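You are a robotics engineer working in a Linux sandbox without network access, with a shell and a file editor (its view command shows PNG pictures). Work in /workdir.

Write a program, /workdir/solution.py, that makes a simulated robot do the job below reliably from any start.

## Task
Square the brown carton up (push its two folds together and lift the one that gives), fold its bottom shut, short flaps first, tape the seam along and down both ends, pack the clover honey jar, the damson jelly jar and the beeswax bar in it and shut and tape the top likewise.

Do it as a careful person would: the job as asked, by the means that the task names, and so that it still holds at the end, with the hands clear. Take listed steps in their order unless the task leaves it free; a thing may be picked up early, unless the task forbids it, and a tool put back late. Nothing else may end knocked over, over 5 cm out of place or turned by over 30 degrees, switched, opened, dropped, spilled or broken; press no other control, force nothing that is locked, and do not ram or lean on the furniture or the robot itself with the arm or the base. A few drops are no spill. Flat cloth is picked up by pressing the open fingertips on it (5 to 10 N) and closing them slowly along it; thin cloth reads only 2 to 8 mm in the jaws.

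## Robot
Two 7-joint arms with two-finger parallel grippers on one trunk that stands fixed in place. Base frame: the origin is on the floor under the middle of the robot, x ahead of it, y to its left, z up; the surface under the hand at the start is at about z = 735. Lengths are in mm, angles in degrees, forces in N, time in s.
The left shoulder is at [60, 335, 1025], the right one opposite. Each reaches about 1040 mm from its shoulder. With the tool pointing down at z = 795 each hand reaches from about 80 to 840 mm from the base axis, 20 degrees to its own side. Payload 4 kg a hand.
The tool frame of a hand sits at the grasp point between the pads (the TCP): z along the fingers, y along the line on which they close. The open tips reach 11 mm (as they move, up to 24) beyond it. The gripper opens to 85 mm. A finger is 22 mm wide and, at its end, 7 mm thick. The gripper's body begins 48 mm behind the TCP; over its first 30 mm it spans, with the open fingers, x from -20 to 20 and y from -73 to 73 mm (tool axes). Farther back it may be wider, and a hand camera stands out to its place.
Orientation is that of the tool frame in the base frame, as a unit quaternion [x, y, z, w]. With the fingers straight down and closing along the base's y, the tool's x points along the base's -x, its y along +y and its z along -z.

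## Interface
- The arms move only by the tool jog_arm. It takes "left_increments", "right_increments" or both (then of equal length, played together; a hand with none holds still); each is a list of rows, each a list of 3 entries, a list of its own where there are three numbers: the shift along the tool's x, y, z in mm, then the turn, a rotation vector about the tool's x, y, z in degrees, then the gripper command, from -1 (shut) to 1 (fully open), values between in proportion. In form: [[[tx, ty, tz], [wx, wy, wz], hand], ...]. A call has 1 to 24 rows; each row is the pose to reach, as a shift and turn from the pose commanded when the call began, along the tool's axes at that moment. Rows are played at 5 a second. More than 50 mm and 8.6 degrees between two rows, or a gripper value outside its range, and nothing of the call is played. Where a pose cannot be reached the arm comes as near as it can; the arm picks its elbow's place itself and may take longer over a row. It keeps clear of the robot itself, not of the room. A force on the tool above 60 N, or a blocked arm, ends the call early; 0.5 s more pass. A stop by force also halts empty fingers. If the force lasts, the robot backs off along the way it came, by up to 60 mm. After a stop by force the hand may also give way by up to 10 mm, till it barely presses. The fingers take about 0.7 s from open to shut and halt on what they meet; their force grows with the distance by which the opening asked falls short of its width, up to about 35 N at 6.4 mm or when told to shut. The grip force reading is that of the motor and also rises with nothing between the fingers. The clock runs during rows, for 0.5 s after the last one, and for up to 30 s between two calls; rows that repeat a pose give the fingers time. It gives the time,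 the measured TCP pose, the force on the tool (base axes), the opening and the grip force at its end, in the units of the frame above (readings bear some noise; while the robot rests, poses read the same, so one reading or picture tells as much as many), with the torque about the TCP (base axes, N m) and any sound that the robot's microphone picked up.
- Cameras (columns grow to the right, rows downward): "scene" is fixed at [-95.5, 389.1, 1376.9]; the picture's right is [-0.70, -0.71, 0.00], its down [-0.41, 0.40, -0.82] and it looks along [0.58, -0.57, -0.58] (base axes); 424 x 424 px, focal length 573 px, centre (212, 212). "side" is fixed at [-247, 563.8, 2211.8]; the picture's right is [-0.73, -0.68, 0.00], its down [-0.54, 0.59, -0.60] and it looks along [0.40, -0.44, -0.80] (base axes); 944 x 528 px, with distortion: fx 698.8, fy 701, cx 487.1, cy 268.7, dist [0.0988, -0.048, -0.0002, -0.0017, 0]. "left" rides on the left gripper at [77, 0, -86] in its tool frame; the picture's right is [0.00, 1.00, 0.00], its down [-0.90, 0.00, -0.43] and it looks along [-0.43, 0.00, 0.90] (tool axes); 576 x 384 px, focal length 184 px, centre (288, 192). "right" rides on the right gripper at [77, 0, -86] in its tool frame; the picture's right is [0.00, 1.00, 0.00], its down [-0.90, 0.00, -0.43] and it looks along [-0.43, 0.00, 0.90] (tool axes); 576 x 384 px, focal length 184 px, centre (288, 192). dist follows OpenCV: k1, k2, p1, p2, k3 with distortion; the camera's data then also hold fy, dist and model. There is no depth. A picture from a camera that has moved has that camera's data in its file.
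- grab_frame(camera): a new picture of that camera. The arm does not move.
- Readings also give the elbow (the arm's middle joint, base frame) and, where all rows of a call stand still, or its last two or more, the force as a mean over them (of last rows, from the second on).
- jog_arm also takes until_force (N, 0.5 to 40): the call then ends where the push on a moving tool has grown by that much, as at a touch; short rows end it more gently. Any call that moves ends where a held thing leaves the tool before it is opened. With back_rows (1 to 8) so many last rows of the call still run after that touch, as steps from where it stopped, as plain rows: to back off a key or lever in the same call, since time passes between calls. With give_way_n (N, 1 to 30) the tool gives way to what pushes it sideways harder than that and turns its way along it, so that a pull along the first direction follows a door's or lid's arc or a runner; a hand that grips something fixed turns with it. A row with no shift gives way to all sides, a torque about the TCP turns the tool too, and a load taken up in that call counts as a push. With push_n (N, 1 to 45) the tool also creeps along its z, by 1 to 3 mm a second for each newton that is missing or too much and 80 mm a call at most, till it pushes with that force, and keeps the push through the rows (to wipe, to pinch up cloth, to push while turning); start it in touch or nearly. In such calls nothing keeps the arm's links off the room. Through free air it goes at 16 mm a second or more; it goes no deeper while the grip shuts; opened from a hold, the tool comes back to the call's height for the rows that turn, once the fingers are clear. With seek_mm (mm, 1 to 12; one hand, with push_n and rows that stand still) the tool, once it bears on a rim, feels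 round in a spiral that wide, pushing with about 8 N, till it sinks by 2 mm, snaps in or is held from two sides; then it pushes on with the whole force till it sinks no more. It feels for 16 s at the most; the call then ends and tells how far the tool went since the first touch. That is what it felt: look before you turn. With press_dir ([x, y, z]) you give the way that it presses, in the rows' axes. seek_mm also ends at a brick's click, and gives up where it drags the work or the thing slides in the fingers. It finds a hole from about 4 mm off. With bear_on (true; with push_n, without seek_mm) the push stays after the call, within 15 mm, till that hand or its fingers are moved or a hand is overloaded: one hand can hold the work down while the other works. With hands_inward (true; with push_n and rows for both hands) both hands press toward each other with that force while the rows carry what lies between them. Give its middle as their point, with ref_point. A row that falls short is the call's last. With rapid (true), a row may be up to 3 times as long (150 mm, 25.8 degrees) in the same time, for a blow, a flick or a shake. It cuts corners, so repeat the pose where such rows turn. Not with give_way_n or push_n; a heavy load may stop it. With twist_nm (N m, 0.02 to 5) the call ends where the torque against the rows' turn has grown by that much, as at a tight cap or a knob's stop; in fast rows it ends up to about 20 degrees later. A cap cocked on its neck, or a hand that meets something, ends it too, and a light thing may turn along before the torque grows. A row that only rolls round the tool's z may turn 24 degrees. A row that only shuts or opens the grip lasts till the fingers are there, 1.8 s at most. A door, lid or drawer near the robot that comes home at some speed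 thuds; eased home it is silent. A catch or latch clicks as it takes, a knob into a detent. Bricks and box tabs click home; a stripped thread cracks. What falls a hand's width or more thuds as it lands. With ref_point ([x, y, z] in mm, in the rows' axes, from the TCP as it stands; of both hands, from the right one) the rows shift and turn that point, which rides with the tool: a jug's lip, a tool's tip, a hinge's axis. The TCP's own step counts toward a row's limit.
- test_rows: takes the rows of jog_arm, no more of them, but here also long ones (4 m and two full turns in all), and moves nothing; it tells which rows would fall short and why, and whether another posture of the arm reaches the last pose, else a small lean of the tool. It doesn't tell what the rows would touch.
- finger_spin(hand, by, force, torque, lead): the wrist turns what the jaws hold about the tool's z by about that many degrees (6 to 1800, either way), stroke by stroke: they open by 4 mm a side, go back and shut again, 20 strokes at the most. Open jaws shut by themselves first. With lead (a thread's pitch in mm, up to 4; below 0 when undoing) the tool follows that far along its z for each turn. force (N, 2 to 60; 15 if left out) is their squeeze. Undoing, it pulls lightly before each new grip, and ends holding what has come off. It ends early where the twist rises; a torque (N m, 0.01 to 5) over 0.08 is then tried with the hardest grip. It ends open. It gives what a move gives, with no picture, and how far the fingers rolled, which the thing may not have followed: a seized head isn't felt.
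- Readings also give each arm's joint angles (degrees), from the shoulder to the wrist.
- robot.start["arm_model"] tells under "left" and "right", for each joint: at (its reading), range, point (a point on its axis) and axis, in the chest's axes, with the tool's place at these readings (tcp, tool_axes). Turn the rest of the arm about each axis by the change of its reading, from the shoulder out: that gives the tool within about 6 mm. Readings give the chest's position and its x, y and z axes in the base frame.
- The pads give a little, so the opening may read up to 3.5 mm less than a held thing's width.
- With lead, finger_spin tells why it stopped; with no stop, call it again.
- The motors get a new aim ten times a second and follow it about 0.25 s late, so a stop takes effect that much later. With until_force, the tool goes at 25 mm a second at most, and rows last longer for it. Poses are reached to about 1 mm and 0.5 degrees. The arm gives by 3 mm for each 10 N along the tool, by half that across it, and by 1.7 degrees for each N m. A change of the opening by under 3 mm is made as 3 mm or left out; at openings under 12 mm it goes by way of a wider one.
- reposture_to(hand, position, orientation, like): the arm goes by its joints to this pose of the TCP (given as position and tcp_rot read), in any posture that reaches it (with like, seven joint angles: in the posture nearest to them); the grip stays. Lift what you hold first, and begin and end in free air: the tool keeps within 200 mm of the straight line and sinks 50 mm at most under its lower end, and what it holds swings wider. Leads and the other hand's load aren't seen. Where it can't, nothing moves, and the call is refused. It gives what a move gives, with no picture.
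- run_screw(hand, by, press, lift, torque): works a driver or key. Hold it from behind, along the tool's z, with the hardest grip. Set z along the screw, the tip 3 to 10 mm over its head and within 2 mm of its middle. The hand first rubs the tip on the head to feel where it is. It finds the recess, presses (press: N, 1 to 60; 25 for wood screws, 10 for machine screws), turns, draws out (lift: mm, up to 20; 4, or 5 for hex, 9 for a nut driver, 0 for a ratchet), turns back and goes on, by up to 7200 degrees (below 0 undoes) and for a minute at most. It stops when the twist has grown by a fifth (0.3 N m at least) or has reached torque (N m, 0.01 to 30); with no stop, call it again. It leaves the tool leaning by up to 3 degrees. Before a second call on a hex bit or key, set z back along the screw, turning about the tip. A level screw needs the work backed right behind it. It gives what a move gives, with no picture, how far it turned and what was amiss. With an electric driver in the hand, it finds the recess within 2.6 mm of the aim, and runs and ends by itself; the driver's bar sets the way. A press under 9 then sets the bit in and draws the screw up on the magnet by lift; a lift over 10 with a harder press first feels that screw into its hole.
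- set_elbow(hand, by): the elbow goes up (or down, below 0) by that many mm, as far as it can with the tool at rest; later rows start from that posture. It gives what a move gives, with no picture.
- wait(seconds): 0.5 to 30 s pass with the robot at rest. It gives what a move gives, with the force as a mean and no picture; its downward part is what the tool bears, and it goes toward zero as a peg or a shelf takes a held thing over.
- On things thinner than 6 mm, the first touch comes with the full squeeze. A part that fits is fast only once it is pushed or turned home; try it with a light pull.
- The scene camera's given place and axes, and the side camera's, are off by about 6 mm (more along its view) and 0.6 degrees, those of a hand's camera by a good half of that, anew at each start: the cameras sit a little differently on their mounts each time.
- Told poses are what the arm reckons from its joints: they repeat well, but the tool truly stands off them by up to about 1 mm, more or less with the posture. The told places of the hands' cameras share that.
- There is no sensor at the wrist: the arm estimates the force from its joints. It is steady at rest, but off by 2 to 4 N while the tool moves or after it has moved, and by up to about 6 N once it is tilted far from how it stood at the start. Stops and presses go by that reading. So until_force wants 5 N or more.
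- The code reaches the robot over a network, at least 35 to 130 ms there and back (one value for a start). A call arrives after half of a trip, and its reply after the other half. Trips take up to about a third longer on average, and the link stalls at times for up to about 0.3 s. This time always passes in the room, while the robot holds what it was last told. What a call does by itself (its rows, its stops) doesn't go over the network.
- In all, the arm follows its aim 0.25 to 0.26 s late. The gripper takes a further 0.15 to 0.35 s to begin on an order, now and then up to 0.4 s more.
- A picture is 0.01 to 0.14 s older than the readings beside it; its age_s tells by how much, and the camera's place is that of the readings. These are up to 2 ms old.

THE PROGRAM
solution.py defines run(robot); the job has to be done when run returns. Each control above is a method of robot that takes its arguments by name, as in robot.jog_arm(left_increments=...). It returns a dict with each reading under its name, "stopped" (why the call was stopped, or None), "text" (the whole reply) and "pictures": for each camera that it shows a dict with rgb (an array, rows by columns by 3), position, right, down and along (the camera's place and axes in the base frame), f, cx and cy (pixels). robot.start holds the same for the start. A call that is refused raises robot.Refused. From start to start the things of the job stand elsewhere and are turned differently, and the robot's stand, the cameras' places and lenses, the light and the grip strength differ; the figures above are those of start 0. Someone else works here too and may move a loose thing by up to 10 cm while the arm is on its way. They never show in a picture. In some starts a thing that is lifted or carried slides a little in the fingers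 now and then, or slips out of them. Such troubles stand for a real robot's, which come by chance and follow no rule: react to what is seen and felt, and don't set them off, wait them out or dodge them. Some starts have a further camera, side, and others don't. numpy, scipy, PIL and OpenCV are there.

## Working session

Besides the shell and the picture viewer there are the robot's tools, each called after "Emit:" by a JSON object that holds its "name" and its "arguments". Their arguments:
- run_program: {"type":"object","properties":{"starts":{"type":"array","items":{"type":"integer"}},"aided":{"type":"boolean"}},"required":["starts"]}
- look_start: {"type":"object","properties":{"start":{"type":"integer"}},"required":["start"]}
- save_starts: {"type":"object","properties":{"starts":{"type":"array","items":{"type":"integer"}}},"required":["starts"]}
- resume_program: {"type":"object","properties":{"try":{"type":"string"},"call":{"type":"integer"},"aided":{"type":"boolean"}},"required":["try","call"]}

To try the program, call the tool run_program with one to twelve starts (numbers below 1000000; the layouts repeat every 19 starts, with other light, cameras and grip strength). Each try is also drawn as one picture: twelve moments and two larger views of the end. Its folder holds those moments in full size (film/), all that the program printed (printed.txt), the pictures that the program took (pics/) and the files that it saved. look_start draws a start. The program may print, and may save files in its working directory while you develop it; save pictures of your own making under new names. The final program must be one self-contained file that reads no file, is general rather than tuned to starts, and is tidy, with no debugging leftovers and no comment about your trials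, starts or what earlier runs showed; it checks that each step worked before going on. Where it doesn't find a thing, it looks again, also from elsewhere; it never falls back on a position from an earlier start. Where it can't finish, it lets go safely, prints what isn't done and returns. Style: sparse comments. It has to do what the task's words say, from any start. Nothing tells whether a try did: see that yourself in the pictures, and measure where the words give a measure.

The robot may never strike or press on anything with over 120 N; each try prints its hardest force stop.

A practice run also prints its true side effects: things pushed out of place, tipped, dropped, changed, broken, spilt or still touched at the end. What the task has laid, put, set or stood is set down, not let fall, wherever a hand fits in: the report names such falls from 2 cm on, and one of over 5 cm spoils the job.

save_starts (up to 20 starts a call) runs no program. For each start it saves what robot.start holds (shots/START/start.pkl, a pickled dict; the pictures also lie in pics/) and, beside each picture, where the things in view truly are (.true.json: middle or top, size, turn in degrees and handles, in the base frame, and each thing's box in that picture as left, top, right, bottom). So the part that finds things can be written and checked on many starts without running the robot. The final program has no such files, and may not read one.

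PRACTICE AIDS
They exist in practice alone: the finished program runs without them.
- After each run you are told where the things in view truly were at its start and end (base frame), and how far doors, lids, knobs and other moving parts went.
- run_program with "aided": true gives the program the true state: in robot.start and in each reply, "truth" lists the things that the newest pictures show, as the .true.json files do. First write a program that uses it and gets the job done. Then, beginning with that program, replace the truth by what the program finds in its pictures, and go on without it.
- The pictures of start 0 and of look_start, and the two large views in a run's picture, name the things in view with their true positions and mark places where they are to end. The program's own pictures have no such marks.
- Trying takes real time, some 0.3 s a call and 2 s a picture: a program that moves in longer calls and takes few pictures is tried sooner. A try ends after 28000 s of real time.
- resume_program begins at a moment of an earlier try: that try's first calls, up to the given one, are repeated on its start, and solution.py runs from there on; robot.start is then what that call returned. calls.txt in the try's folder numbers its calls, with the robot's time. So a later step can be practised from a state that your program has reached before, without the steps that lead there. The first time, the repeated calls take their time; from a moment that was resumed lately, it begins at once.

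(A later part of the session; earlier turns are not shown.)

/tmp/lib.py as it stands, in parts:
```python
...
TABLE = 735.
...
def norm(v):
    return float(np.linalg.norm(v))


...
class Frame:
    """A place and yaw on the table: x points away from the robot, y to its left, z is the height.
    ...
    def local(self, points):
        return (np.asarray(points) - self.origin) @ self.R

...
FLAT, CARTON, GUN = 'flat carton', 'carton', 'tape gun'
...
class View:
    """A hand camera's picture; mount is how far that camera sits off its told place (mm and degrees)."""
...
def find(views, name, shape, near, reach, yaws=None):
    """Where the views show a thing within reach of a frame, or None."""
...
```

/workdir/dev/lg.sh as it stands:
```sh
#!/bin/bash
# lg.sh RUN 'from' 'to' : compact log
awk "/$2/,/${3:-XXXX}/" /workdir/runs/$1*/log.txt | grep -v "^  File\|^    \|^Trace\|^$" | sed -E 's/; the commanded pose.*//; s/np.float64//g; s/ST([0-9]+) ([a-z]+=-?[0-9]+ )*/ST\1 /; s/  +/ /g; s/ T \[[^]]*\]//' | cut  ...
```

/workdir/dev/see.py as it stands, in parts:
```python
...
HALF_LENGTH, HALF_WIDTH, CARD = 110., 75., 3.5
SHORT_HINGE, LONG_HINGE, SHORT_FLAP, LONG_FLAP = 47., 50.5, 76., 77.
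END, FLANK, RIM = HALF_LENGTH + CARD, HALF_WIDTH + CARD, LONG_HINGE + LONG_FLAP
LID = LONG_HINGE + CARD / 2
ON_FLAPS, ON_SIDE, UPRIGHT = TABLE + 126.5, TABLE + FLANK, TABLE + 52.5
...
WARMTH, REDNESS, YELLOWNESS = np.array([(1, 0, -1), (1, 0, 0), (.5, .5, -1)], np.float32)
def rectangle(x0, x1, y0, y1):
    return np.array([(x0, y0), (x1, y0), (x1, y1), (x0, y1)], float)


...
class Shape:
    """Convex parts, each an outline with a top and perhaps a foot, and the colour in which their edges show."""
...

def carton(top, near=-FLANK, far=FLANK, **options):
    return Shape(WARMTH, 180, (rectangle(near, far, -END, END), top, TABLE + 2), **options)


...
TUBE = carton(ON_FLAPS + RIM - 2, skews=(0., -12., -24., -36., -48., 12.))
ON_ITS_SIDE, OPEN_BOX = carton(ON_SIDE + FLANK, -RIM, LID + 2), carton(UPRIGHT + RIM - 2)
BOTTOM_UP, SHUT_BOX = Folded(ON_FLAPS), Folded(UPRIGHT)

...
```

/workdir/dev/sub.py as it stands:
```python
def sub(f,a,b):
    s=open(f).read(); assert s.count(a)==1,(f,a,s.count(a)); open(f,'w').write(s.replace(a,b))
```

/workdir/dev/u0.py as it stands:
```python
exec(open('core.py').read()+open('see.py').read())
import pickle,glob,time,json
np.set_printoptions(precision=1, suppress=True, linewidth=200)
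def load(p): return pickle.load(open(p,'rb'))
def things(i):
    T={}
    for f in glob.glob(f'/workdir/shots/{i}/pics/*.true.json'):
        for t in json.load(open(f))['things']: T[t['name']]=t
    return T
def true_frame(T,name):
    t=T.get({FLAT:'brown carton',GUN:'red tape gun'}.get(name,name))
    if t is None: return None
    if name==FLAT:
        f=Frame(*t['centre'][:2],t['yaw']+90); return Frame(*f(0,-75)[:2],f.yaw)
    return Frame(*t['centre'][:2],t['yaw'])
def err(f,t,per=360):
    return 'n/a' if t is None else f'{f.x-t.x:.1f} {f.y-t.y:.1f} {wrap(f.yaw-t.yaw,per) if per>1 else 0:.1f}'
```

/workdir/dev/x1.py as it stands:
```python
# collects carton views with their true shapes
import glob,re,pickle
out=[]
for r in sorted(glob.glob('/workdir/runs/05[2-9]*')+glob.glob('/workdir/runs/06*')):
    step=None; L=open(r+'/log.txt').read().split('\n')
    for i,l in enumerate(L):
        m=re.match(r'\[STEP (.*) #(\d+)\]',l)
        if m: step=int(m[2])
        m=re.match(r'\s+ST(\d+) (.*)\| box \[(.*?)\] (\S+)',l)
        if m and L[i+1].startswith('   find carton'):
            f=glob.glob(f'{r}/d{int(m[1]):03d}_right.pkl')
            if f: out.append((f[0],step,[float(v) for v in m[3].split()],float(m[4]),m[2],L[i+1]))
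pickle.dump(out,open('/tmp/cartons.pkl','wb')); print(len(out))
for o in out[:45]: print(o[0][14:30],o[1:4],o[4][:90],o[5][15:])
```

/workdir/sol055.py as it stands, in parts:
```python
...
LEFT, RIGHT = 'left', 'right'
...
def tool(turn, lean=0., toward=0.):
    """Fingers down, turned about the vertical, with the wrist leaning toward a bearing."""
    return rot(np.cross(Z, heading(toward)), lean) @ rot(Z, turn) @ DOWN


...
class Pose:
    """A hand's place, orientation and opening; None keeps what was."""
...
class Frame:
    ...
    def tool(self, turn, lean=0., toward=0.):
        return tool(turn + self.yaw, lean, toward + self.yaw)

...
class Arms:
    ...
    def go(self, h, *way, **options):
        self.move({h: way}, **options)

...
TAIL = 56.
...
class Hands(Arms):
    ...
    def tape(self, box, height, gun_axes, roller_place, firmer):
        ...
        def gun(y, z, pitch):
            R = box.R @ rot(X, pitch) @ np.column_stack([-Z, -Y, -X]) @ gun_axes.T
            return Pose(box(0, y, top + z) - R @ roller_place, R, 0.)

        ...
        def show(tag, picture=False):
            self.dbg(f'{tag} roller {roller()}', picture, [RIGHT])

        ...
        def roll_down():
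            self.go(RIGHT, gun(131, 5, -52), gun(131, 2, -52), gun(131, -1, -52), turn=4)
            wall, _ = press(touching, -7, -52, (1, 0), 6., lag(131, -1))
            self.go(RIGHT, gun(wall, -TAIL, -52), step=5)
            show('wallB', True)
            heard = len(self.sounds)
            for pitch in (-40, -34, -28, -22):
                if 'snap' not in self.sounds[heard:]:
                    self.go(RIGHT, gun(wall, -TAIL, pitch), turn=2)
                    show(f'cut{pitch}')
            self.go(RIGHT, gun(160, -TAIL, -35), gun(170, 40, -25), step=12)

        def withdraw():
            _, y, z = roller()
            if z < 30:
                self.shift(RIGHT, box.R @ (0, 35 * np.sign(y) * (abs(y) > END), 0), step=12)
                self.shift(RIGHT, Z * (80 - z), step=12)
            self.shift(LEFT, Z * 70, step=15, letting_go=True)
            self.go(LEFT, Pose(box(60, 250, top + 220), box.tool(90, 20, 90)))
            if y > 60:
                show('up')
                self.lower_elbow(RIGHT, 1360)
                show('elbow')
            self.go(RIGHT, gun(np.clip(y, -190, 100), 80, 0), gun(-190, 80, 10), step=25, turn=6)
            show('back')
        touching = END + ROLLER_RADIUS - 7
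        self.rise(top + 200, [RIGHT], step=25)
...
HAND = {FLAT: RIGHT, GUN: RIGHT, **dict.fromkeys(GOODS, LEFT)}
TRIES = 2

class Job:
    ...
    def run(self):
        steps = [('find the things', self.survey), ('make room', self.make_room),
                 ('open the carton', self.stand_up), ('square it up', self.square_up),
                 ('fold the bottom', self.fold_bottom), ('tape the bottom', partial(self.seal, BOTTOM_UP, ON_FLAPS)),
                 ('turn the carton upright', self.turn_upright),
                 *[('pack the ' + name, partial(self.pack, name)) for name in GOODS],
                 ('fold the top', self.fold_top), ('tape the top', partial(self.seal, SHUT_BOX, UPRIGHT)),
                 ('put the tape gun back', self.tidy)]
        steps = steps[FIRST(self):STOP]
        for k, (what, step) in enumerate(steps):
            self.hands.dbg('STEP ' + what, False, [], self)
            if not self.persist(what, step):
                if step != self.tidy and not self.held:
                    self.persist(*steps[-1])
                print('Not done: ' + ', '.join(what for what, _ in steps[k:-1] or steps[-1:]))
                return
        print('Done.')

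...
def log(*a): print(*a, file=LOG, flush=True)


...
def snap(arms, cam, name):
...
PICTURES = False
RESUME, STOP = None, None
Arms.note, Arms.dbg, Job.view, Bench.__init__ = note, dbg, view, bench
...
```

```bash
cd /workdir/dev; nproc; cat > x2.py <<'EOF'
exec(open('u0.py').read())
import re,sys
from multiprocessing import Pool
C=load('/tmp/cartons.pkl')
def cls(o):
    z=o[2][2]; d={k:float(v) for k,v in re.findall(r'(\w+)=(-?\d+)',o[4])}
    if z>840: return 'TUBE' if max(d.get('bbf',0),d.get('fbf',0))<20 else 'BOTTOM_UP'
    if z>800: return 'ON_ITS_SIDE'
    return 'OPEN_BOX' if max(d.get('btf',0),d.get('ftf',0))<20 else 'SHUT_BOX'
def one(a):
    o,sh=a; D=load(o[0]); v=View(D['pic'],D['mount'],D['gap']); t=Frame(*o[2][:2],o[3])
    f=find([v],CARTON,globals()[sh],t,130,t.yaw+np.arange(-48,49,3))
    return (0,0,0,0) if f is None else (f.fits,*t.local(f.origin)[:2],f.yaw-t.yaw)
if __name__=='__main__':
  seen=set(); U=[]
  for o in C:
    k=(o[0].split('/')[3],cls(o),o[4][:30])
    if k not in seen: seen.add(k); U.append(o)
  with Pool(8) as P:
    for pair in sys.argv[1:]:
        true,sh=pair.split(':'); O=[o for o in U if cls(o)==true]
        R=np.array(P.map(one,[(o,sh) for o in O]))
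        print(pair,len(O),'fits',np.sort(R[:,0])[[0,1,2,len(O)//2,-3,-2,-1]].round(2).tolist(), 'worst',O[R[:,0].argmin()][0][14:],'err mean',R[:,1:].mean(0),'max',abs(R[:,1:]).max(0))
EOF
export OMP_NUM_THREADS=1; time python x2.py TUBE:TUBE BOTTOM_UP:BOTTOM_UP ON_ITS_SIDE:ON_ITS_SIDE OPEN_BOX:OPEN_BOX SHUT_BOX:SHUT_BOX
```

```text
2
TUBE:TUBE 36 fits [0.71, 0.74, 0.76, 0.88, 0.94, 0.95, 0.95] worst 055_start1/d015_right.pkl err mean [ 0.4 -0.3  0.2] max [2.5 2.7 0.7]
BOTTOM_UP:BOTTOM_UP 27 fits [0.86, 0.87, 0.87, 0.91, 0.94, 0.97, 0.97] worst 052_start15/d027_right.pkl err mean [-0.4 -0.  -0. ] max [1.8 2.3 0.4]
ON_ITS_SIDE:ON_ITS_SIDE 17 fits [0.55, 0.73, 0.76, 0.83, 0.9, 0.94, 0.97] worst 055_start17/d025_right.pkl err mean [-2.2  2.3  0. ] max [3.7 3.6 0.4]
OPEN_BOX:OPEN_BOX 16 fits [0.81, 0.83, 0.84, 0.86, 0.91, 0.94, 0.95] worst 055_start5/d026_right.pkl err mean [-0.8 -0.2  0.1] max [2.1 1.7 0.6]
SHUT_BOX:SHUT_BOX 28 fits [0.9, 0.91, 0.92, 0.94, 0.98, 0.98, 0.99] worst 055_start7/d057_right.pkl err mean [-0.2 -0.1 -0.1] max [2.  1.8 0.4]
real	0m8.166s
user	0m15.210s
sys	0m0.262s
```

```bash
cd /workdir/dev; python - <<'EOF'
from sub import sub
sub('see.py','''ON_ITS_SIDE, OPEN_BOX = carton(ON_SIDE + FLANK, -RIM, LID + 2), carton(UPRIGHT + RIM - 2)
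''','''OPEN_BOX = carton(UPRIGHT + RIM - 2)
ON_ITS_SIDE = Shape(WARMTH, 180, (rectangle(-LONG_HINGE, LID, -HALF_LENGTH, HALF_LENGTH), ON_SIDE + FLANK, TABLE + 2),
                    (rectangle(-RIM, -LONG_HINGE, -108, 108), ON_SIDE + FLANK))
''')
sub('see.py','''def carton(top, near=-FLANK, far=FLANK, **options):
    return Shape(WARMTH, 180, (rectangle(near, far, -END, END), top, TABLE + 2), **options)''','''def carton(top, **options):
    return Shape(WARMTH, 180, (rectangle(-FLANK, FLANK, -END, END), top, TABLE + 2), **options)''')
EOF
export OMP_NUM_THREADS=1; python x2.py ON_ITS_SIDE:ON_ITS_SIDE ON_ITS_SIDE:BOTTOM_UP ON_ITS_SIDE:OPEN_BOX BOTTOM_UP:ON_ITS_SIDE OPEN_BOX:ON_ITS_SIDE OPEN_BOX:BOTTOM_UP BOTTOM_UP:OPEN_BOX OPEN_BOX:SHUT_BOX SHUT_BOX:OPEN_BOX TUBE:BOTTOM_UP BOTTOM_UP:TUBE
```

```text
ON_ITS_SIDE:ON_ITS_SIDE 17 fits [0.65, 0.66, 0.68, 0.75, 0.78, 0.78, 0.78] worst 055_start5/d025_right.pkl err mean [-0.3  5.1  0. ] max [1.7 6.7 0.4]
ON_ITS_SIDE:BOTTOM_UP 17 fits [0.0, 0.0, 0.0, 0.0, 0.52, 0.56, 0.57] worst 052_start15/d031_right.pkl err mean [-7.   0.8 -0. ] max [31.  13.2  0.1]
ON_ITS_SIDE:OPEN_BOX 17 fits [0.0, 0.0, 0.0, 0.0, 0.51, 0.51, 0.51] worst 052_start15/d031_right.pkl err mean [-8.2 -1.3  0.1] max [29.3 11.5  0.4]
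BOTTOM_UP:ON_ITS_SIDE 27 fits [0, 0, 0, 0, 0, 0, 0] worst 052_start15/d022_right.pkl err mean [0. 0. 0.] max [0 0 0]
OPEN_BOX:ON_ITS_SIDE 16 fits [0.0, 0.0, 0.0, 0.0, 0.51, 0.51, 0.53] worst 052_start15/d032_right.pkl err mean [7.3 3.4 0. ] max [30.7 14.1  0.2]
OPEN_BOX:BOTTOM_UP 16 fits [0.71, 0.75, 0.75, 0.78, 0.81, 0.83, 0.84] worst 055_start5/d026_right.pkl err mean [-0.8 -0.3 -0.1] max [2.1 3.8 0.4]
BOTTOM_UP:OPEN_BOX 27 fits [0.64, 0.66, 0.67, 0.76, 0.79, 0.79, 0.84] worst 053_start2/d022_right.pkl err mean [-0.5  0.2 -0.1] max [1.9 2.8 0.4]
OPEN_BOX:SHUT_BOX 16 fits [0, 0, 0, 0, 0, 0, 0] worst 052_start15/d032_right.pkl err mean [0. 0. 0.] max [0 0 0]
SHUT_BOX:OPEN_BOX 28 fits [0.0, 0.0, 0.0, 0.0, 0.0, 0.0, 0.52] worst 052_start15/d052_right.pkl err mean [ 2.3 -1.  -0. ] max [63.6 28.6  0.2]
TUBE:BOTTOM_UP 36 fits [0, 0, 0, 0, 0, 0, 0] worst 052_start15/d019_right.pkl err mean [0. 0. 0.] max [0 0 0]
BOTTOM_UP:TUBE 27 fits [0, 0, 0, 0, 0, 0, 0] worst 052_start15/d022_right.pkl err mean [0. 0. 0.] max [0 0 0]
```

```bash
cd /workdir/dev; export OMP_NUM_THREADS=1; cp see.py /tmp/see0.py
for p in "112 108 -127.5 52.25" "112 110 -127.5 52.25" "112.5 109 -126 53" "113.5 110 -126 53" "112 109 -126 54"; do set -- $p; cp /tmp/see0.py see.py
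python - <<EOF
from sub import sub
sub('see.py','rectangle(-LONG_HINGE, LID, -HALF_LENGTH, HALF_LENGTH)','rectangle(-LONG_HINGE, $4, -$1, $1)')
sub('see.py','rectangle(-RIM, -LONG_HINGE, -108, 108)','rectangle($3, -LONG_HINGE, -$2, $2)')
EOF
echo $p; python x2.py ON_ITS_SIDE:ON_ITS_SIDE; done; cp /tmp/see0.py see.py
```

```text
112 108 -127.5 52.25
ON_ITS_SIDE:ON_ITS_SIDE 17 fits [0.67, 0.73, 0.76, 0.88, 1.0, 1.0, 1.0] worst 055_start5/d025_right.pkl err mean [-0.3  3.   0. ] max [1.7 5.  0.4]
112 110 -127.5 52.25
ON_ITS_SIDE:ON_ITS_SIDE 17 fits [0.69, 0.77, 0.79, 0.95, 1.0, 1.0, 1.0] worst 055_start5/d025_right.pkl err mean [-0.3  3.1  0. ] max [1.7 5.  0.4]
112.5 109 -126 53
ON_ITS_SIDE:ON_ITS_SIDE 17 fits [0.78, 0.87, 0.87, 0.95, 1.0, 1.0, 1.0] worst 055_start5/d025_right.pkl err mean [-1.1  3.  -0. ] max [2.6 5.5 0.4]
113.5 110 -126 53
ON_ITS_SIDE:ON_ITS_SIDE 17 fits [0.84, 0.85, 0.88, 0.96, 0.99, 0.99, 0.99] worst 055_start5/d025_right.pkl err mean [-1.1  3.1  0. ] max [2.6 5.  0.4]
112 109 -126 54
ON_ITS_SIDE:ON_ITS_SIDE 17 fits [0.67, 0.78, 0.8, 0.95, 1.0, 1.0, 1.0] worst 055_start5/d025_right.pkl err mean [-2.   3.2  0. ] max [3.5 5.  0.4]
```

```bash
cd /workdir/dev; export OMP_NUM_THREADS=1; python - <<EOF
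from sub import sub
sub('see.py','''ON_ITS_SIDE = Shape(WARMTH, 180, (rectangle(-LONG_HINGE, LID, -HALF_LENGTH, HALF_LENGTH), ON_SIDE + FLANK, TABLE + 2),
                    (rectangle(-RIM, -LONG_HINGE, -108, 108), ON_SIDE + FLANK))
''','''ON_ITS_SIDE = Shape(WARMTH, 360, (rectangle(-LONG_HINGE, LID, 3 - END, 3 + END), ON_SIDE + FLANK, TABLE + 2),
                    (rectangle(1 - RIM, -LONG_HINGE, 3 - HALF_LENGTH, 3 + HALF_LENGTH), ON_SIDE + FLANK))
''')
EOF
python x2.py ON_ITS_SIDE:ON_ITS_SIDE OPEN_BOX:ON_ITS_SIDE BOTTOM_UP:ON_ITS_SIDE
./lg.sh 055_start16 'open the carton' | head -40
```

```text
ON_ITS_SIDE:ON_ITS_SIDE 17 fits [0.82, 0.86, 0.87, 0.95, 0.99, 0.99, 0.99] worst 055_start5/d025_right.pkl err mean [-0.3  0.1  0. ] max [1.8 2.  0.4]
OPEN_BOX:ON_ITS_SIDE 16 fits [0.0, 0.0, 0.0, 0.51, 0.52, 0.53, 0.53] worst 054_start0/d032_right.pkl err mean [15.4  3.7  0. ] max [32.3  8.9  0.5]
BOTTOM_UP:ON_ITS_SIDE 27 fits [0.0, 0.0, 0.0, 0.0, 0.0, 0.0, 0.51] worst 052_start15/d022_right.pkl err mean [ 1.2 -0.3  0. ] max [31.8  7.9  0.2]
[STEP open the carton #2] t=160.6 n=95
 ST20 | clover [420, 175, 768] 59 0 | damson [532, 102, 768] 0 0 | beeswax [540, 235, 747] -23 0
 find flat carton 434.8 -297.9 -35.7 sk 0.0 fits 1.00 seen 1.00
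 NOTE ['left hand out of reach, approached as far as the arm can: row 9 (row 9: joint 4 at its end (1 is at the shoulder); short by 13.0 mm and 4.0 degrees)']
[trouble] t=174.8 n=100
 l [ 490.6 -191.7 1046.1] lag [0. 0. 0.] F [-1.8 -0.8 1.1] 0.0 45 64 -42 1 30 112 132
 r [ 377.3 -375.5 1046.9] lag [ 0.7 3.8 246.1] F [-0.6 0.8 0.6] 0.0 87 -33 71 109 25 75 140
 ST21 | clover [420, 175, 768] 59 0 | damson [532, 102, 768] 0 0 | beeswax [540, 235, 747] -23 0 | red [459, -621, 764] 25 0
<run_path>.Trouble: the left hand is out of reach
 NOTE ['right hand out of reach, approached as far as the arm can: row 5 (row 5: joint 6 at its end (1 is at the shoulder); short by 10.0 mm and 6.0 degrees)']
[odd] t=185.9 n=106
 r [ 402. -411.2 1294. ] lag [ 0.1 0.1 -0.1] F [ 0.6 -1.2 0.3] 85.2 115 -14 117 52 5 118 146
[parked] t=197.1 n=109
 l [ 470. 130.1 1064.8] lag [ 0. 0.1 -0.2] F [-0.9 -0.4 0.4] 85.2 8 23 -27 77 10 82 55
 r [ 470. -470.3 1064.9] lag [ 0. -0.3 -0.1] F [ 0.6 -0.6 0.9] 85.2 -50 24 -48 81 18 83 93
 ST22 | clover [420, 175, 768] 59 0 | damson [532, 102, 768] 0 0 | beeswax [540, 235, 747] -23 0
 find flat carton 434.4 -297.9 -35.7 sk 0.0 fits 1.00 seen 1.00
 NOTE ['left hand out of reach, approached as far as the arm can: row 9 (row 9: joint 4 at its end (1 is at the shoulder); short by 13.0 mm and 4.0 degrees)']
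[trouble] t=210.5 n=114
 l [ 490.5 -191.2 1046.5] lag [0. 0. 0.] F [ 1.2 -0.5 -1.1] 0.0 44 63 -39 4 26 110 131
 r [ 377.1 -374.9 1047.2] lag [ 0.8 4.4 246.4] F [0.7 0.6 0. ] 0.0 -94 9 -82 106 -2 69 175
 ST23 | clover [420, 175, 768] 59 0 | damson [532, 102, 768] 0 0 | beeswax [540, 235, 747] -23 0 | red [459, -621, 764] 25 0
<run_path>.Trouble: the left hand is out of reach
 NOTE ['right hand out of reach, approached as far as the arm can: row 6 (row 6: joint 6 at its end (1 is at the shoulder); short by 11.0 mm and 6.0 degrees)']
[parked] t=225.7 n=121
 l [ 469.8 129.9 1065. ] lag [-0.2 -0.1 0. ] F [-2.6 0.9 -0.8] 84.8 9 22 -25 78 9 82 56
 r [ 470.1 -469.7 1064.9] lag [ 0.1 0.3 -0.1] F [0.6 0.3 0.8] 85.2 -54 26 -55 82 21 84 90
 ST24 | clover [420, 175, 768] 59 0 | damson [532, 102, 768] 0 0 | beeswax [540, 235, 747] -23 0 | red [459, -621, 764] 25 0
 find tape gun 460.4 -619.2 25.2 sk 0.0 fits 1.00 seen 1.00
 ST25 | clover [420, 175, 768] 59 0 | damson [532, 102, 768] 0 0 | beeswax [540, 235, 747] -23 0 | red [459, -621, 764] 25 0
 find tape gun 460.4 -619.3 25.2 sk 0.0 fits 1.00 seen 1.00
 ST26 | clover [420, 175, 768] 59 0 | damson [532, 102, 768] 0 0 | beeswax [540, 235, 747] -23 0 | red [459, -621, 764] 25 0
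[again tape gun 0.7 0.99 1.00] t=234.7 n=130
 r [ 428. -653.4 863.8] lag [ 0. 0.3 -0.2] F [-0.9 -0.8 0.4] 85.2 -61 40 -32 92 24 55 47
[gripped] t=243.6 n=133
 r [ 427.7 -653.5 763.5] lag [-0.3 0.2 -0.5] F [ 0.2 -0.1 1.5] 22.0 -57 48 -26 97 29 42 42
[set] t=247.1 n=136
 r [ 431.3 -581.4 763.9] lag [ 0.5 -0.2 0.9] F [-0.4 -0.9 1.7] 22.0 -50 45 -24 105 28 36 32
[parked] t=255.2 n=140
 l [ 469.7 129.7 1065.1] lag [-0.3 -0.3 0.1] F [-2.5 0.1 0.2] 84.8 9 22 -25 78 9 82 56
```

```bash
cd /workdir/dev; ./lg.sh 055_start18 'tape the bottom' | head -90; cat kin.py
```

```text
[STEP tape the bottom #5] t=302.2 n=135
 ST20 | box [ 441.5 -208. 861. ] 26.3 | brown [372, -240, 861] -64 90 | clover [483, 136, 768] 15 0 | damson [612, 239, 768] -117 0 | beeswax [619, 115, 747] 172 0 | red [525, -608, 764] 25 0
 find tape gun 524.9 -608.6 25.3 sk 0.0 fits 1.00 seen 1.00
 ST21 | box [ 441.5 -208. 861. ] 26.3 | brown [372, -240, 861] -64 90 | clover [483, 136, 768] 15 0 | damson [612, 239, 768] -117 0 | beeswax [619, 115, 747] 172 0
 find carton 441.7 -208.9 26.4 sk -2.9 fits 0.96 seen 1.00 folds [53.9 53. ]
 ST22 | box [ 441.5 -208. 861. ] 26.3 | brown [372, -240, 861] -64 90 | clover [483, 136, 768] 15 0 | damson [612, 239, 768] -117 0 | beeswax [619, 115, 747] 172 0 | red [525, -608, 764] 25 0
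 find tape gun 525.3 -608.5 25.4 sk 0.0 fits 1.00 seen 1.00
 ST23 | box [ 441.5 -208. 861. ] 26.3 | clover [483, 136, 768] 15 0 | damson [612, 239, 768] -117 0 | beeswax [619, 115, 747] 172 0 | red [525, -608, 764] 25 0
[again tape gun 1.6 0.89 0.79] t=320.0 n=147
 r [ 493.1 -642.8 864.2] lag [0.2 0.2 0.2] F [ 2.1 -0.2 3.6] 85.2 -78 46 -28 101 -42 39 118
[gripped] t=329.4 n=150
 r [ 493.7 -643.3 764. ] lag [ 0.8 -0.3 0. ] F [ 2.1 -1.4 1.8] 22.4 -79 60 -30 101 -43 29 128
[straddle] t=341.0 n=155
 l [ 402.2 -129.5 934.6] lag [ 0.7 -1.3 8.4] F [-2. 2.8 11.6] 60.4 31 26 -23 115 8 1 8
[missing 1.1 free [0.6 0.4] aim [-119.5 -56. ] roller [ 0.7 -124.3 -57.7]] t=354.1 n=160
 r [ 553.3 -433.9 994.2] lag [ 1. -2.5 0.3] F [ 5.7 -6.9 -2.6] 22.4 -76 89 -116 97 58 69 169
[missing 0.1 free [0.6 0.4] aim [-118.3 -56. ] roller [ 0.4 -124.1 -57.7]] t=354.9 n=161
 r [ 552.9 -433.5 994.5] lag [ 1.2 -3.2 0.6] F [ 5.3 -7.5 -2.9] 22.4 -76 89 -116 97 59 69 169
[upA roller [ 0.4 -124.4 -14.3]] t=357.2 n=162 rip rip
 r [ 553.1 -433.3 1038.2] lag [ 1.4 -3. 0.3] F [ 4.4 -7.1 -3.9] 22.4 -75 85 -119 94 56 72 168
[missing 0.8 free [0.6 0.4] aim [-100. 7.5] roller [ 0.4 -98.1 12.1]] t=368.0 n=165 rip
 r [ 510.1 -346.3 1105. ] lag [ 0.3 -0.3 3.9] F [ 2.6 -3.4 6.2] 22.4 -76 63 -124 110 64 65 153
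[half roller [ 0.5 -25.9 11.8]] t=372.0 n=166 rip rip rip
 r [ 459.6 -244.3 1112.6] lag [0.3 0. 4.4] F [ 3.7 -3.2 5.8] 22.4 -73 44 -129 122 69 59 133
[mid roller [ 0.1 39.3 11.7]] t=382.8 n=170 rip rip
 r [ 421.3 -168.7 1112.9] lag [-0.3 -0.2 4.2] F [ 2.7 -2.4 9.9] 22.4 -68 29 -132 124 68 58 120
[elbow roller [-0.6 40. 11.8]] t=384.9 n=171
 r [ 420.8 -168.6 1113. ] lag [-0.8 -0.1 4.3] F [ 3.1 -1.8 8.8] 22.4 -38 46 -132 124 79 90 108
[endtop roller [ -0.6 101.4 11.6]] t=388.2 n=172 rip rip
 r [ 380.8 -88.1 1109.8] lag [-0.3 -1.1 3.6] F [ 2.6 -4.1 7.5] 22.4 -18 28 -114 120 75 86 100
[missing 1.3 free [0.7 0.3] aim [119.5 -7. ] roller [ -0.1 124.8 -9.3]] t=396.8 n=175 rip
 r [ 331.3 11.4 1047.2] lag [-1.8 1.9 0.1] F [ 1.2 2.6 -2.7] 22.4 57 33 -47 110 74 100 96
[missing 1.0 free [0.7 0.3] aim [118. -7.] roller [ -0. 123.7 -9.1]] t=397.6 n=176
 r [ 332.4 10.2 1047.8] lag [-1.4 2. 0.7] F [ 0.2 3.6 -3.4] 22.4 57 33 -47 110 74 100 96
[wallB roller [ 0.1 123.6 -58. ]] t=400.1 n=177 rip
 r [332.5 10.2 998.9] lag [-1.3 2. 0.8] F [-0.9 3.8 -2.8] 22.4 59 38 -45 113 76 98 88
[cut-40 roller [ 0. 124.4 -58.3]] t=402.3 n=178 snap
 r [ 346.2 -18. 1020.5] lag [-1.8 2.4 -0.4] F [ 2.8 2.1 -4.1] 22.4 47 26 -50 119 74 86 88
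[up roller [ 0.8 176.3 44.1]] t=409.4 n=181
 r [ 336.8 -10.8 1139.1] lag [-8.2 3.7 3.8] F [-14.4 -3.4 1. ] 22.4 29 4 -56 109 59 70 111
[elbow roller [ 0.6 174.9 44.4]] t=412.1 n=182
 r [ 337.6 -12.1 1139.4] lag [-7.4 2.4 4.1] F [-14.5 -2.2 1.7] 22.4 16 36 -104 109 79 110 95
[back roller [ -0.3 -190.7 80.2]] t=417.5 n=183
 r [ 555.3 -437.8 1169.9] lag [-0.1 -0.1 0.4] F [ 2.4 -0.3 -3.6] 22.4 -61 76 -145 87 76 98 162
[trouble] t=419.9 n=184 thud
 l [ 383.8 41.1 1133.7] lag [0. 0. 0.] F [-0.1 0.2 -1.8] 0.0 -13 7 -54 89 -2 68 24
 r [ 537.3 -496.1 1127.9] lag [0. 0. 0.] F [ 2. -0.4 0.7] 0.0 -70 80 -141 90 74 94 119
 ST24 | box [ 414.5 -140.5 861. ] 32.2 | brown [348, -179, 861] -58 90 | clover [483, 136, 768] 15 0 | damson [612, 239, 768] -117 0 | beeswax [619, 115, 747] 172 0 | red [672, -488, 764] 82 1
<run_path>.Trouble: stopped in row 9 (right hand): the held thing left the tool
[parked] t=428.6 n=188
 l [ 469.6 129.9 1065.2] lag [-0.4 -0.1 0.2] F [-0.1 0. -0.1] 85.2 9 22 -26 77 10 83 55
 r [ 470.1 -470.1 1064.5] lag [ 0.1 -0.1 -0.5] F [-0.1 -1.7 -0.7] 85.2 -54 26 -55 82 21 84 89
 ST25 | box [ 414.5 -140.5 861. ] 32.2 | brown [348, -179, 861] -58 90 | clover [483, 136, 768] 15 0 | damson [612, 239, 768] -117 0 | beeswax [619, 115, 747] 172 0 | red [672, -488, 764] 82 0
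 find tape gun None
[parked] t=434.8 n=192
 l [ 469.7 129.8 1065.2] lag [-0.3 -0.2 0.2] F [ 0.1 -0.5 -0.4] 85.2 9 22 -26 77 10 83 55
 r [ 470.1 -470.4 1064.8] lag [ 0.1 -0.4 -0.2] F [ 2.2 -1.3 0.3] 85.2 -54 25 -54 81 20 84 90
 ST26 | box [ 414.5 -140.5 861. ] 32.2 | brown [348, -179, 861] -58 90 | clover [483, 136, 768] 15 0 | damson [612, 239, 768] -117 0 | beeswax [619, 115, 747] 172 0
 ST27 | box [ 414.5 -140.5 861. ] 32.2 | brown [348, -179, 861] -58 90 | clover [483, 136, 768] 15 0 | damson [612, 239, 768] -117 0 | beeswax [619, 115, 747] 172 0
 ST28 | box [ 414.5 -140.5 861. ] 32.2 | brown [348, -179, 861] -58 90 | clover [483, 136, 768] 15 0 | damson [612, 239, 768] -117 0 | beeswax [619, 115, 747] 172 0 | red [672, -488, 764] 82 0
 ST29 | box [ 414.5 -140.5 861. ] 32.2 | brown [348, -179, 861] -58 90 | clover [483, 136, 768] 15 0 | damson [612, 239, 768] -117 0 | beeswax [619, 115, 747] 172 0 | red [672, -488, 764] 82 0
 ST30 | box [ 414.5 -140.5 861. ] 32.2 | brown [348, -179, 861] -58 90 | clover [483, 136, 768] 15 0 | damson [612, 239, 768] -117 0 | beeswax [619, 115, 747] 172 0 | red [672, -488, 764] 82 0
 ST31 | box [ 414.5 -140.5 861. ] 32.2 | brown [348, -179, 861] -58 90 | clover [483, 136, 768] 15 0 | damson [612, 239, 768] -117 0 | beeswax [619, 115, 747] 172 0 | red [672, -488, 764] 82 0
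 find tape gun 672.7 -488.7 82.5 sk -0.0 fits 0.96 seen 0.84
 ST32 | box [ 414.5 -140.5 861. ] 32.2 | brown [348, -179, 861] -58 90 | clover [483, 136, 768] 15 0 | damson [612, 239, 768] -117 0 | beeswax [619, 115, 747] 172 0 | red [672, -488, 764] 82 0
 find tape gun 672.6 -488.1 82.8 sk 0.0 fits 0.98 seen 1.00
 ST33 | box [ 414.5 -140.5 861. ] 32.2 | brown [348, -179, 861] -58 90 | clover [483, 136, 768] 15 0 | damson [612, 239, 768] -117 0 | beeswax [619, 115, 747] 172 0 | red [672, -488, 764] 82 0
 find tape gun 672.7 -488.1 82.8 sk 0.0 fits 0.98 seen 1.00
 ST34 | box [ 414.5 -140.5 861. ] 32.2 | brown [348, -179, 861] -58 90 | clover [483, 136, 768] 15 0 | damson [612, 239, 768] -117 0 | beeswax [619, 115, 747] 172 0 | red [672, -488, 764] 82 0
[again tape gun 0.4 0.98 1.00] t=460.0 n=216
 r [ 684.3 -533.8 863.7] lag [-0. 0.2 -0.3] F [ 1.7 -0.9 1.2] 85.2 -31 62 -40 47 36 80 85
[gripped] t=469.4 n=219
 r [ 684.8 -533.6 763.5] lag [ 0.5 0.4 -0.5] F [ 1.2 -0.8 2.1] 22.0 -32 69 -39 52 39 69 82
[set] t=475.4 n=222
 r [ 486.6 -654.1 768.8] lag [0. 0. 0.] F [ 1.9 -0.2 0.2] 22.0 -52 52 -27 86 29 49 40
[parked] t=485.7 n=228
 l [ 469.5 130.1 1065.4] lag [-0.5 0.1 0.4] F [ 1.2 1. -1.6] 85.2 9 22 -25 78 10 82 56
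 r [ 470.3 -470.3 1065.1] lag [ 0.3 -0.3 0.1] F [ 1.3 -1.4 -0.3] 85.2 -54 26 -55 81 20 84 90
 ST35 | box [ 414.5 -140.5 861. ] 32.2 | brown [348, -179, 861] -58 90 | clover [483, 136, 768] 15 0 | damson [612, 239, 768] -117 0 | beeswax [619, 115, 747] 172 0 | red [530, -616, 764] 25 0
 find tape gun 530.4 -616.3 24.9 sk 0.0 fits 1.00 seen 1.00
 ST36 | box [ 414.5 -140.5 861. ] 32.2 | brown [348, -179, 861] -58 90 | clover [483, 136, 768] 15 0 | damson [612, 239, 768] -117 0 | beeswax [619, 115, 747] 172 0
 find carton 414.8 -141.0 32.4 sk -2.1 fits 0.92 seen 1.00 folds [79. 84.1]
 ST37 | box [ 414.5 -140.5 861. ] 32.2 | brown [348, -179, 861] -58 90 | clover [483, 136, 768] 15 0 | damson [612, 239, 768] -117 0 | beeswax [619, 115, 747] 172 0
 find carton 414.5 -140.8 32.5 sk -2.2 fits 0.94 seen 1.00 folds [90. 90.]
 NOTE ['left hand out of reach, approached as far as the arm can: row 22 (row 22: joint 4 at its end (1 is at the shoulder); short by 34.0 mm and 2.0 degrees)']
[trouble] t=505.3 n=238
 l [330.4 -8.3 908.1] lag [0. 0. 0.] F [-1.7 -0.4 -2.6] 60.4 -8 54 -87 145 123 57 -102
 r [ 498.6 -273. 873.6] lag [-0.1 0.2 -0.5] F [ 2.4 -2.5 1.9] 60.4 -42 72 -68 75 18 84 106
 ST38 | box [ 414.5 -140.5 861. ] 32.2 | brown [348, -179, 861] -58 90 | clover [483, 136, 768] 15 0 | damson [612, 239, 768] -117 0 | beeswax [619, 115, 747] 172 0
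, in persist
import numpy as np, math, pickle
from scipy.spatial.transform import Rotation as Rot
def skew(a): return np.array([[0,-a[2],a[1]],[a[2],0,-a[0]],[-a[1],a[0],0.]])
class Arm:
    def __init__(s, start, h):
        m = start['arm_model'][h]
        o = np.array(start['chest position']); A = np.array(start['chest axes']).T
        s.q0 = np.array(m['at']); s.lim = np.array(m['range'])
        s.pt = np.array(m['point']) @ A.T + o
        ax = np.array(m['axis']) @ A.T; s.ax = ax/np.linalg.norm(ax,axis=1)[:,None]
        s.K = [skew(a) for a in s.ax]; s.K2=[k@k for k in s.K]
        s.p = A @ np.array(m['tcp']) + o
        s.R = Rot.from_matrix(A @ np.array(m['tool_axes']).T).as_matrix()
    def fk(s, q):
        R = np.eye(3); t = np.zeros(3); pts = []; axs = []
        for i, d in enumerate(np.radians(np.asarray(q) - s.q0)):
            pts.append(R @ s.pt[i] + t); axs.append(R @ s.ax[i])
            Ri = np.eye(3) + math.sin(d) * s.K[i] + (1 - math.cos(d)) * s.K2[i]
            t = t + R @ (s.pt[i] - Ri @ s.pt[i]); R = R @ Ri
        return R @ s.p + t, R @ s.R, np.array(pts), np.array(axs)
    def ik(s, p, R, q, it=60, pref=None, margin=2):
        q = np.array(q, float)
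        for k in range(it):
            pc, Rc, pts, axs = s.fk(q)
            e = np.r_[(p - pc) / 300, Rot.from_matrix(R @ Rc.T).as_rotvec()]
            if np.linalg.norm(e) < 1e-3 and (pref is None or k>20): break
            J = np.vstack([np.cross(axs, pc - pts).T / 300, axs.T])
            free=np.ones(7)
            for _ in range(3):
                Jf=J*free
                Ji = Jf.T @ np.linalg.inv(Jf @ Jf.T + 1e-3 * np.eye(6))
                dq = Ji @ e
                if pref is not None and k<it-8: dq += free*((np.eye(7) - Ji @ Jf) @ (np.radians(pref - q) * .15*free))
                dq = np.degrees(dq); dq *= min(1, 20 / (np.abs(dq).max() + 1e-9))
                bad=((q+dq<s.lim[:,0]+margin)&(q<=s.lim[:,0]+margin+1e-6))|((q+dq>s.lim[:,1]-margin)&(q>=s.lim[:,1]-margin-1e-6))
                if not (bad&(free>0)).any(): break
                free[bad]=0
            q = np.clip(q + dq, s.lim[:, 0] + margin, s.lim[:, 1] - margin)
        pc, Rc, pts, axs = s.fk(q)
        return q, np.linalg.norm(p - pc) + 5 * math.degrees(Rot.from_matrix(R @ Rc.T).magnitude())
    def all_ik(s, p, R, n=30, seed=0):
        rng=np.random.default_rng(seed); out=[]
        for i in range(n):
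            q=s.q0 if i==0 else rng.uniform(s.lim[:,0]*.7,s.lim[:,1]*.7)
            q,e=s.ik(p,R,q)
            if e<2: out.append(q)
        return out
def arms(i=7):
    st=pickle.load(open(f'/workdir/shots/{i}/start.pkl','rb'))
    return {h:Arm(st,h) for h in ('left','right')}
if __name__=='__main__':
    np.set_printoptions(precision=1, suppress=True, linewidth=200)
    A=arms()
    print(A['right'].fk([-17.4, 49.2, -63.6, 81.8, 67.6, 60.0, 122.3])[0], [696.8, -201.0, 957.0])
    for h in A:
        p,R,pts,axs=A[h].fk(np.zeros(7)); print(h,p,R,pts,axs,sep='\n')
```

```bash
cd /workdir/dev; cat > x3.py <<'EOF'
# lists moves of things with no grip or work in between
import glob,re,sys,numpy as np
for r in sorted(sum([glob.glob(f'/workdir/runs/{p}*') for p in sys.argv[1:]],[])):
    last={}; tags=[]
    for l in open(r+'/log.txt'):
        m=re.match(r'\[(.*?)\]? t=([\d.]+)',l)
        if m: tags.append(m[1].split(' roller')[0][:14]+'@'+m[2].split('.')[0])
        m=re.match(r'\s+ST(\d+)',l)
        if m:
            for k,c,y in re.findall(r'\| (\w+) \[(.*?)\] (-?[\d.]+)',l):
                p=np.array([float(v) for v in c.replace(',',' ').split()])
                if k in last and np.linalg.norm(p-last[k][0])>12:
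                    T=tags[last[k][1]:]
                    own={'box':('squeeze','pinched','press','folds'),'brown':('squeeze','pinched','press','folds')}.get(k,('set',))
                    if not any(t.startswith(own) for t in T): print(r[14:],k,last[k][0],last[k][2],'->',p,y,'ST',m[1],T[:3],T[-3:])
                last[k]=(p,len(tags),y)
EOF
python x3.py 048 052 053 054 055 | cut -c1-260
```

```text
048_start6 clover [414. 227. 768.] 62 -> [416. 228. 780.] 61 ST 30 ['again clover h@479', 'gripped@488'] ['again clover h@479', 'gripped@488']
048_start6 clover [416. 228. 780.] 61 -> [ 430. -175.  970.] 68 ST 31 [] []
048_start6 damson [560. 214. 768.] 101 -> [560. 215. 780.] 101 ST 35 ['again damson j@528', 'gripped@537'] ['again damson j@528', 'gripped@537']
048_start6 damson [560. 215. 780.] 101 -> [ 461. -243.  967.] 111 ST 36 [] []
048_start6 beeswax [678. 147. 747.] -32 -> [678. 149. 759.] -32 ST 40 ['again beeswax @578', 'gripped@587'] ['again beeswax @578', 'gripped@587']
048_start6 beeswax [678. 149. 759.] -32 -> [ 443. -204.  971.] -65 ST 41 [] []
052_start15 clover [501. 114. 768.] 63 -> [ 432. -173.  970.] 100 ST 37 [] []
052_start15 damson [444. 205. 768.] -12 -> [ 462. -243.  968.] 12 ST 43 [] []
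052_start15 beeswax [420. 334. 747.] -31 -> [ 445. -205.  971.] -66 ST 49 [] []
052_start2 clover [236. -46. 768.] 11 -> [187. -49. 768.] 6 ST 12 ['press@75', 'trouble@77'] ['press@75', 'trouble@77']
053_start12 box [ 452.5 -210.   886.5] 26.8 -> [ 443.5 -212.   861. ] 29.8 ST 29 ['odd@518', 'parked@526'] ['odd@518', 'parked@526']
053_start12 brown [ 384. -241.  902.] -63 -> [ 375. -248.  861.] -60 ST 29 ['odd@518', 'parked@526'] ['odd@518', 'parked@526']
053_start14 clover [437. 175. 768.] -171 -> [ 431. -175.  970.] -162 ST 35 [] []
053_start14 damson [561. 115. 768.] -86 -> [ 462. -244.  968.] -78 ST 41 [] []
053_start14 beeswax [400. 297. 747.] 137 -> [ 444. -205.  971.] 114 ST 47 [] []
053_start2 clover [340. 274. 768.] 11 -> [ 397. -174.  970.] 20 ST 37 [] []
053_start2 damson [401. 154. 768.] 42 -> [ 427. -245.  969.] 65 ST 43 [] []
053_start2 beeswax [600. 133. 747.] 35 -> [ 410. -206.  972.] 113 ST 49 [] []
053_start2 red [ 541. -639.  764.] 25 -> [330. -28. 977.] -66 ST 57 ['again tape gun@790', 'gripped@799', 'straddle@809'] ['mid@851', 'endtop@854', 'trouble@862']
053_start2 box [ 411. -207.  787.] 24.3 -> [ 433.  -253.5  787. ] 19.3 ST 58 ['trouble@876'] ['trouble@876']
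053_start2 brown [ 480. -172.  787.] -66 -> [ 505. -225.  787.] -71 ST 58 ['trouble@876'] ['trouble@876']
053_start2 clover [ 379. -139.  775.] 20 -> [ 407. -183.  775.] 15 ST 58 ['trouble@876'] ['trouble@876']
053_start2 damson [ 441. -276.  775.] 66 -> [ 457. -325.  775.] 61 ST 58 ['trouble@876'] ['trouble@876']
053_start2 beeswax [ 410. -208.  754.] 114 -> [ 432. -254.  754.] 109 ST 58 ['trouble@876'] ['trouble@876']
053_start2 red [330. -28. 977.] -66 -> [ 379. -214.  975.] 50 ST 58 ['trouble@876'] ['trouble@876']
053_start2 red [ 379. -214.  975.] 50 -> [ 416. -198.  926.] 75 ST 59 [] []
053_start9 clover [540. 237. 768.] 118 -> [ 431. -174.  970.] 127 ST 40 [] []
053_start9 damson [460. 135. 768.] 57 -> [ 460. -241.  968.] 65 ST 46 [] []
053_start9 beeswax [620. 116. 747.] -162 -> [ 444. -204.  971.] 113 ST 52 [] []
053_start9 red [ 460. -640.  764.] 15 -> [364. -18. 975.] -67 ST 60 ['again tape gun@859', 'gripped@869', 'straddle@879'] ['mid@924', 'endtop@927', 'trouble@936']
053_start9 red [364. -18. 975.] -67 -> [ 375. -215.  976.] 56 ST 61 ['trouble@950'] ['trouble@950']
053_start9 red [ 375. -215.  976.] 56 -> [ 409. -162.  926.] 73 ST 62 [] []
054_start0 clover [458. 135. 768.] 77 -> [ 423. -180.  970.] 84 ST 37 [] []
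054_start0 damson [381. 235. 768.] 43 -> [ 452. -248.  968.] 98 ST 43 [] []
054_start0 beeswax [658.  29. 747.] 131 -> [575.  68. 747.] 130 ST 49 ['trouble@721'] ['trouble@721']
054_start0 beeswax [574.  67. 747.] 130 -> [ 436. -211.  972.] 113 ST 55 [] []
054_start12 clover [313. 308. 768.] 173 -> [ 430. -175.  969.] -178 ST 31 [] []
054_start12 damson [414. 241. 768.] -74 -> [ 459. -244.  967.] -67 ST 37 [] []
054_start12 beeswax [519. 133. 747.] 82 -> [ 443. -206.  971.] 113 ST 43 [] []
054_start2 clover [342. 274. 768.] 11 -> [ 389. -179.  970.] 19 ST 37 [] []
054_start2 damson [399. 153. 768.] 42 -> [ 418. -246.  969.] 64 ST 43 [] []
054_start2 beeswax [600. 134. 747.] 35 -> [ 402. -209.  971.] 112 ST 49 [] []
055_start1 clover [514. 164. 768.] -23 -> [ 430. -172.  969.] -13 ST 31 [] []
055_start1 damson [458. 269. 768.] 63 -> [ 460. -243.  968.] 72 ST 37 [] []
055_start1 beeswax [297. 304. 747.] 15 -> [ 445. -205.  971.] 113 ST 43 [] []
055_start10 clover [470. 111. 768.] 164 -> [ 433. -173.  969.] 174 ST 34 [] []
055_start10 damson [401. 215. 768.] 174 -> [ 463. -242.  967.] -177 ST 40 [] []
055_start10 beeswax [527. 251. 747.] 30 -> [ 446. -205.  971.] 113 ST 46 [] []
055_start11 clover [421. 194. 768.] 177 -> [ 429. -174.  970.] -174 ST 31 [] []
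055_start11 damson [483.  87. 768.] 69 -> [ 461. -244.  969.] 78 ST 37 [] []
055_start11 beeswax [649.   0. 747.] 41 -> [ 443. -206.  971.] -66 ST 43 [] []
055_start13 clover [555. 114. 768.] -32 -> [ 429. -174.  970.] 37 ST 37 [] []
055_start13 damson [440. 155. 768.] 169 -> [449.  60. 768.] 169 ST 42 ['again damson j@609', 'gripped@618'] ['again damson j@609', 'gripped@618']
055_start13 damson [449.  60. 768.] 169 -> [ 461. -246.  969.] 178 ST 46 [] []
055_start13 beeswax [667. 196. 747.] -54 -> [ 443. -207.  971.] -66 ST 52 [] []
055_start18 box [ 441.5 -208.   861. ] 26.3 -> [ 414.5 -140.5  861. ] 32.2 ST 24 ['again tape gun@320', 'gripped@329', 'straddle@341'] ['elbow@412', 'back@417', 'trouble@419']
055_start18 brown [ 372. -240.  861.] -64 -> [ 348. -179.  861.] -58 ST 24 ['again tape gun@320', 'gripped@329', 'straddle@341'] ['elbow@412', 'back@417', 'trouble@419']
055_start18 red [ 525. -608.  764.] 25 -> [ 672. -488.  764.] 82 ST 24 ['again tape gun@320', 'gripped@329', 'straddle@341'] ['elbow@412', 'back@417', 'trouble@419']
055_start3 clover [383. 234. 768.] -148 -> [ 430. -175.  969.] -140 ST 37 [] []
055_start3 damson [465. 112. 768.] -32 -> [ 459. -244.  967.] -24 ST 43 [] []
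055_start3 beeswax [621. 115. 747.] 107 -> [ 443. -207.  972.] 113 ST 49 [] []
055_start4 clover [341. 277. 768.] -52 -> [ 431. -174.  970.] -43 ST 40 [] []
055_start4 damson [542. 115. 768.] -81 -> [ 460. -243.  969.] -73 ST 46 [] []
055_start4 beeswax [401. 155. 747.] 131 -> [ 444. -205.  972.] 113 ST 52 [] []
055_start5 clover [581.  99. 768.] -84 -> [ 438. -175.  969.] 15 ST 31 [] []
055_start5 damson [664.  55. 768.] 117 -> [ 469. -244.  968.] 125 ST 37 [] []
055_start5 beeswax [481. 190. 747.] 5 -> [ 452. -208.  971.] -67 ST 43 [] []
055_start7 clover [483. 174. 768.] -96 -> [ 430. -176.  970.] -88 ST 37 [] []
055_start7 damson [601. 114. 768.] 1 -> [ 461. -245.  968.] 10 ST 43 [] []
055_start7 beeswax [340. 214. 747.] 84 -> [ 444. -207.  972.] 114 ST 49 [] []
055_start8 clover [443. 163. 768.] -12 -> [ 427. -178.  970.] -3 ST 34 [] []
055_start8 damson [621. 215. 768.] -171 -> [ 456. -246.  969.] -163 ST 40 [] []
055_start8 beeswax [560.  96. 747.] 168 -> [ 440. -209.  964.] 113 ST 46 [] []
```

```bash
cd /workdir; ls runs/055_start18/ | grep -v "^d0" ; ls runs/055_start18/film; sed -n 175,190p runs/055_start18/calls.txt | cut -c1-220
```

```text
calls.txt
film
film.png
log.txt
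pics
printed.txt
solution.py
step01.pkl
step02.pkl
step03.pkl
step04.pkl
step05.pkl
00_0s.png
01_24s.png
02_56s.png
03_77s.png
04_103s.png
05_130s.png
06_177s.png
07_231s.png
08_309s.png
09_385s.png
10_493s.png
11_562s.png
175 396.8 s jog_arm
176 397.6 s jog_arm
177 400.1 s jog_arm
178 402.3 s jog_arm
179 405.5 s jog_arm
180 407.0 s jog_arm
181 409.4 s jog_arm
182 412.1 s set_elbow
183 417.5 s jog_arm
184 419.9 s jog_arm
185 420.0 s grab_frame
186 424.1 s jog_arm
187 426.0 s reposture_to
188 428.6 s reposture_to
189 431.1 s jog_arm
190 432.2 s wait
```

```bash
cd /workdir; python - <<'EOF'
s=open('sol055.py').read()
s=s.replace("RESUME, STOP = None, None","RESUME, STOP = ('055_start18', 5), 6")
s=s.replace("            self.go(RIGHT, gun(160, -TAIL, -35), gun(170, 40, -25), step=12)\n","            snap(self,'scene','cut')\n            self.go(RIGHT, gun(160, -TAIL, -35), gun(170, 40, -25), step=12)\n            snap(self,'scene','off')\n")
s=s.replace("            self.go(LEFT, Pose(box(60, 250, top + 220), box.tool(90, 20, 90)))\n","            snap(self,'scene','lup')\n            self.go(LEFT, Pose(box(60, 250, top + 220), box.tool(90, 20, 90)))\n            snap(self,'scene','lback')\n")
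s=s.replace("            show('back')\n","            snap(self,'scene','back')\n")
s=s.replace("TRIES = 2","TRIES = 1").replace("if step != self.tidy and not self.held:","if False:")
open('solution.py','w').write(s)
EOF
grep -c "snap(self,'scene'" solution.py
```

```text
5
```

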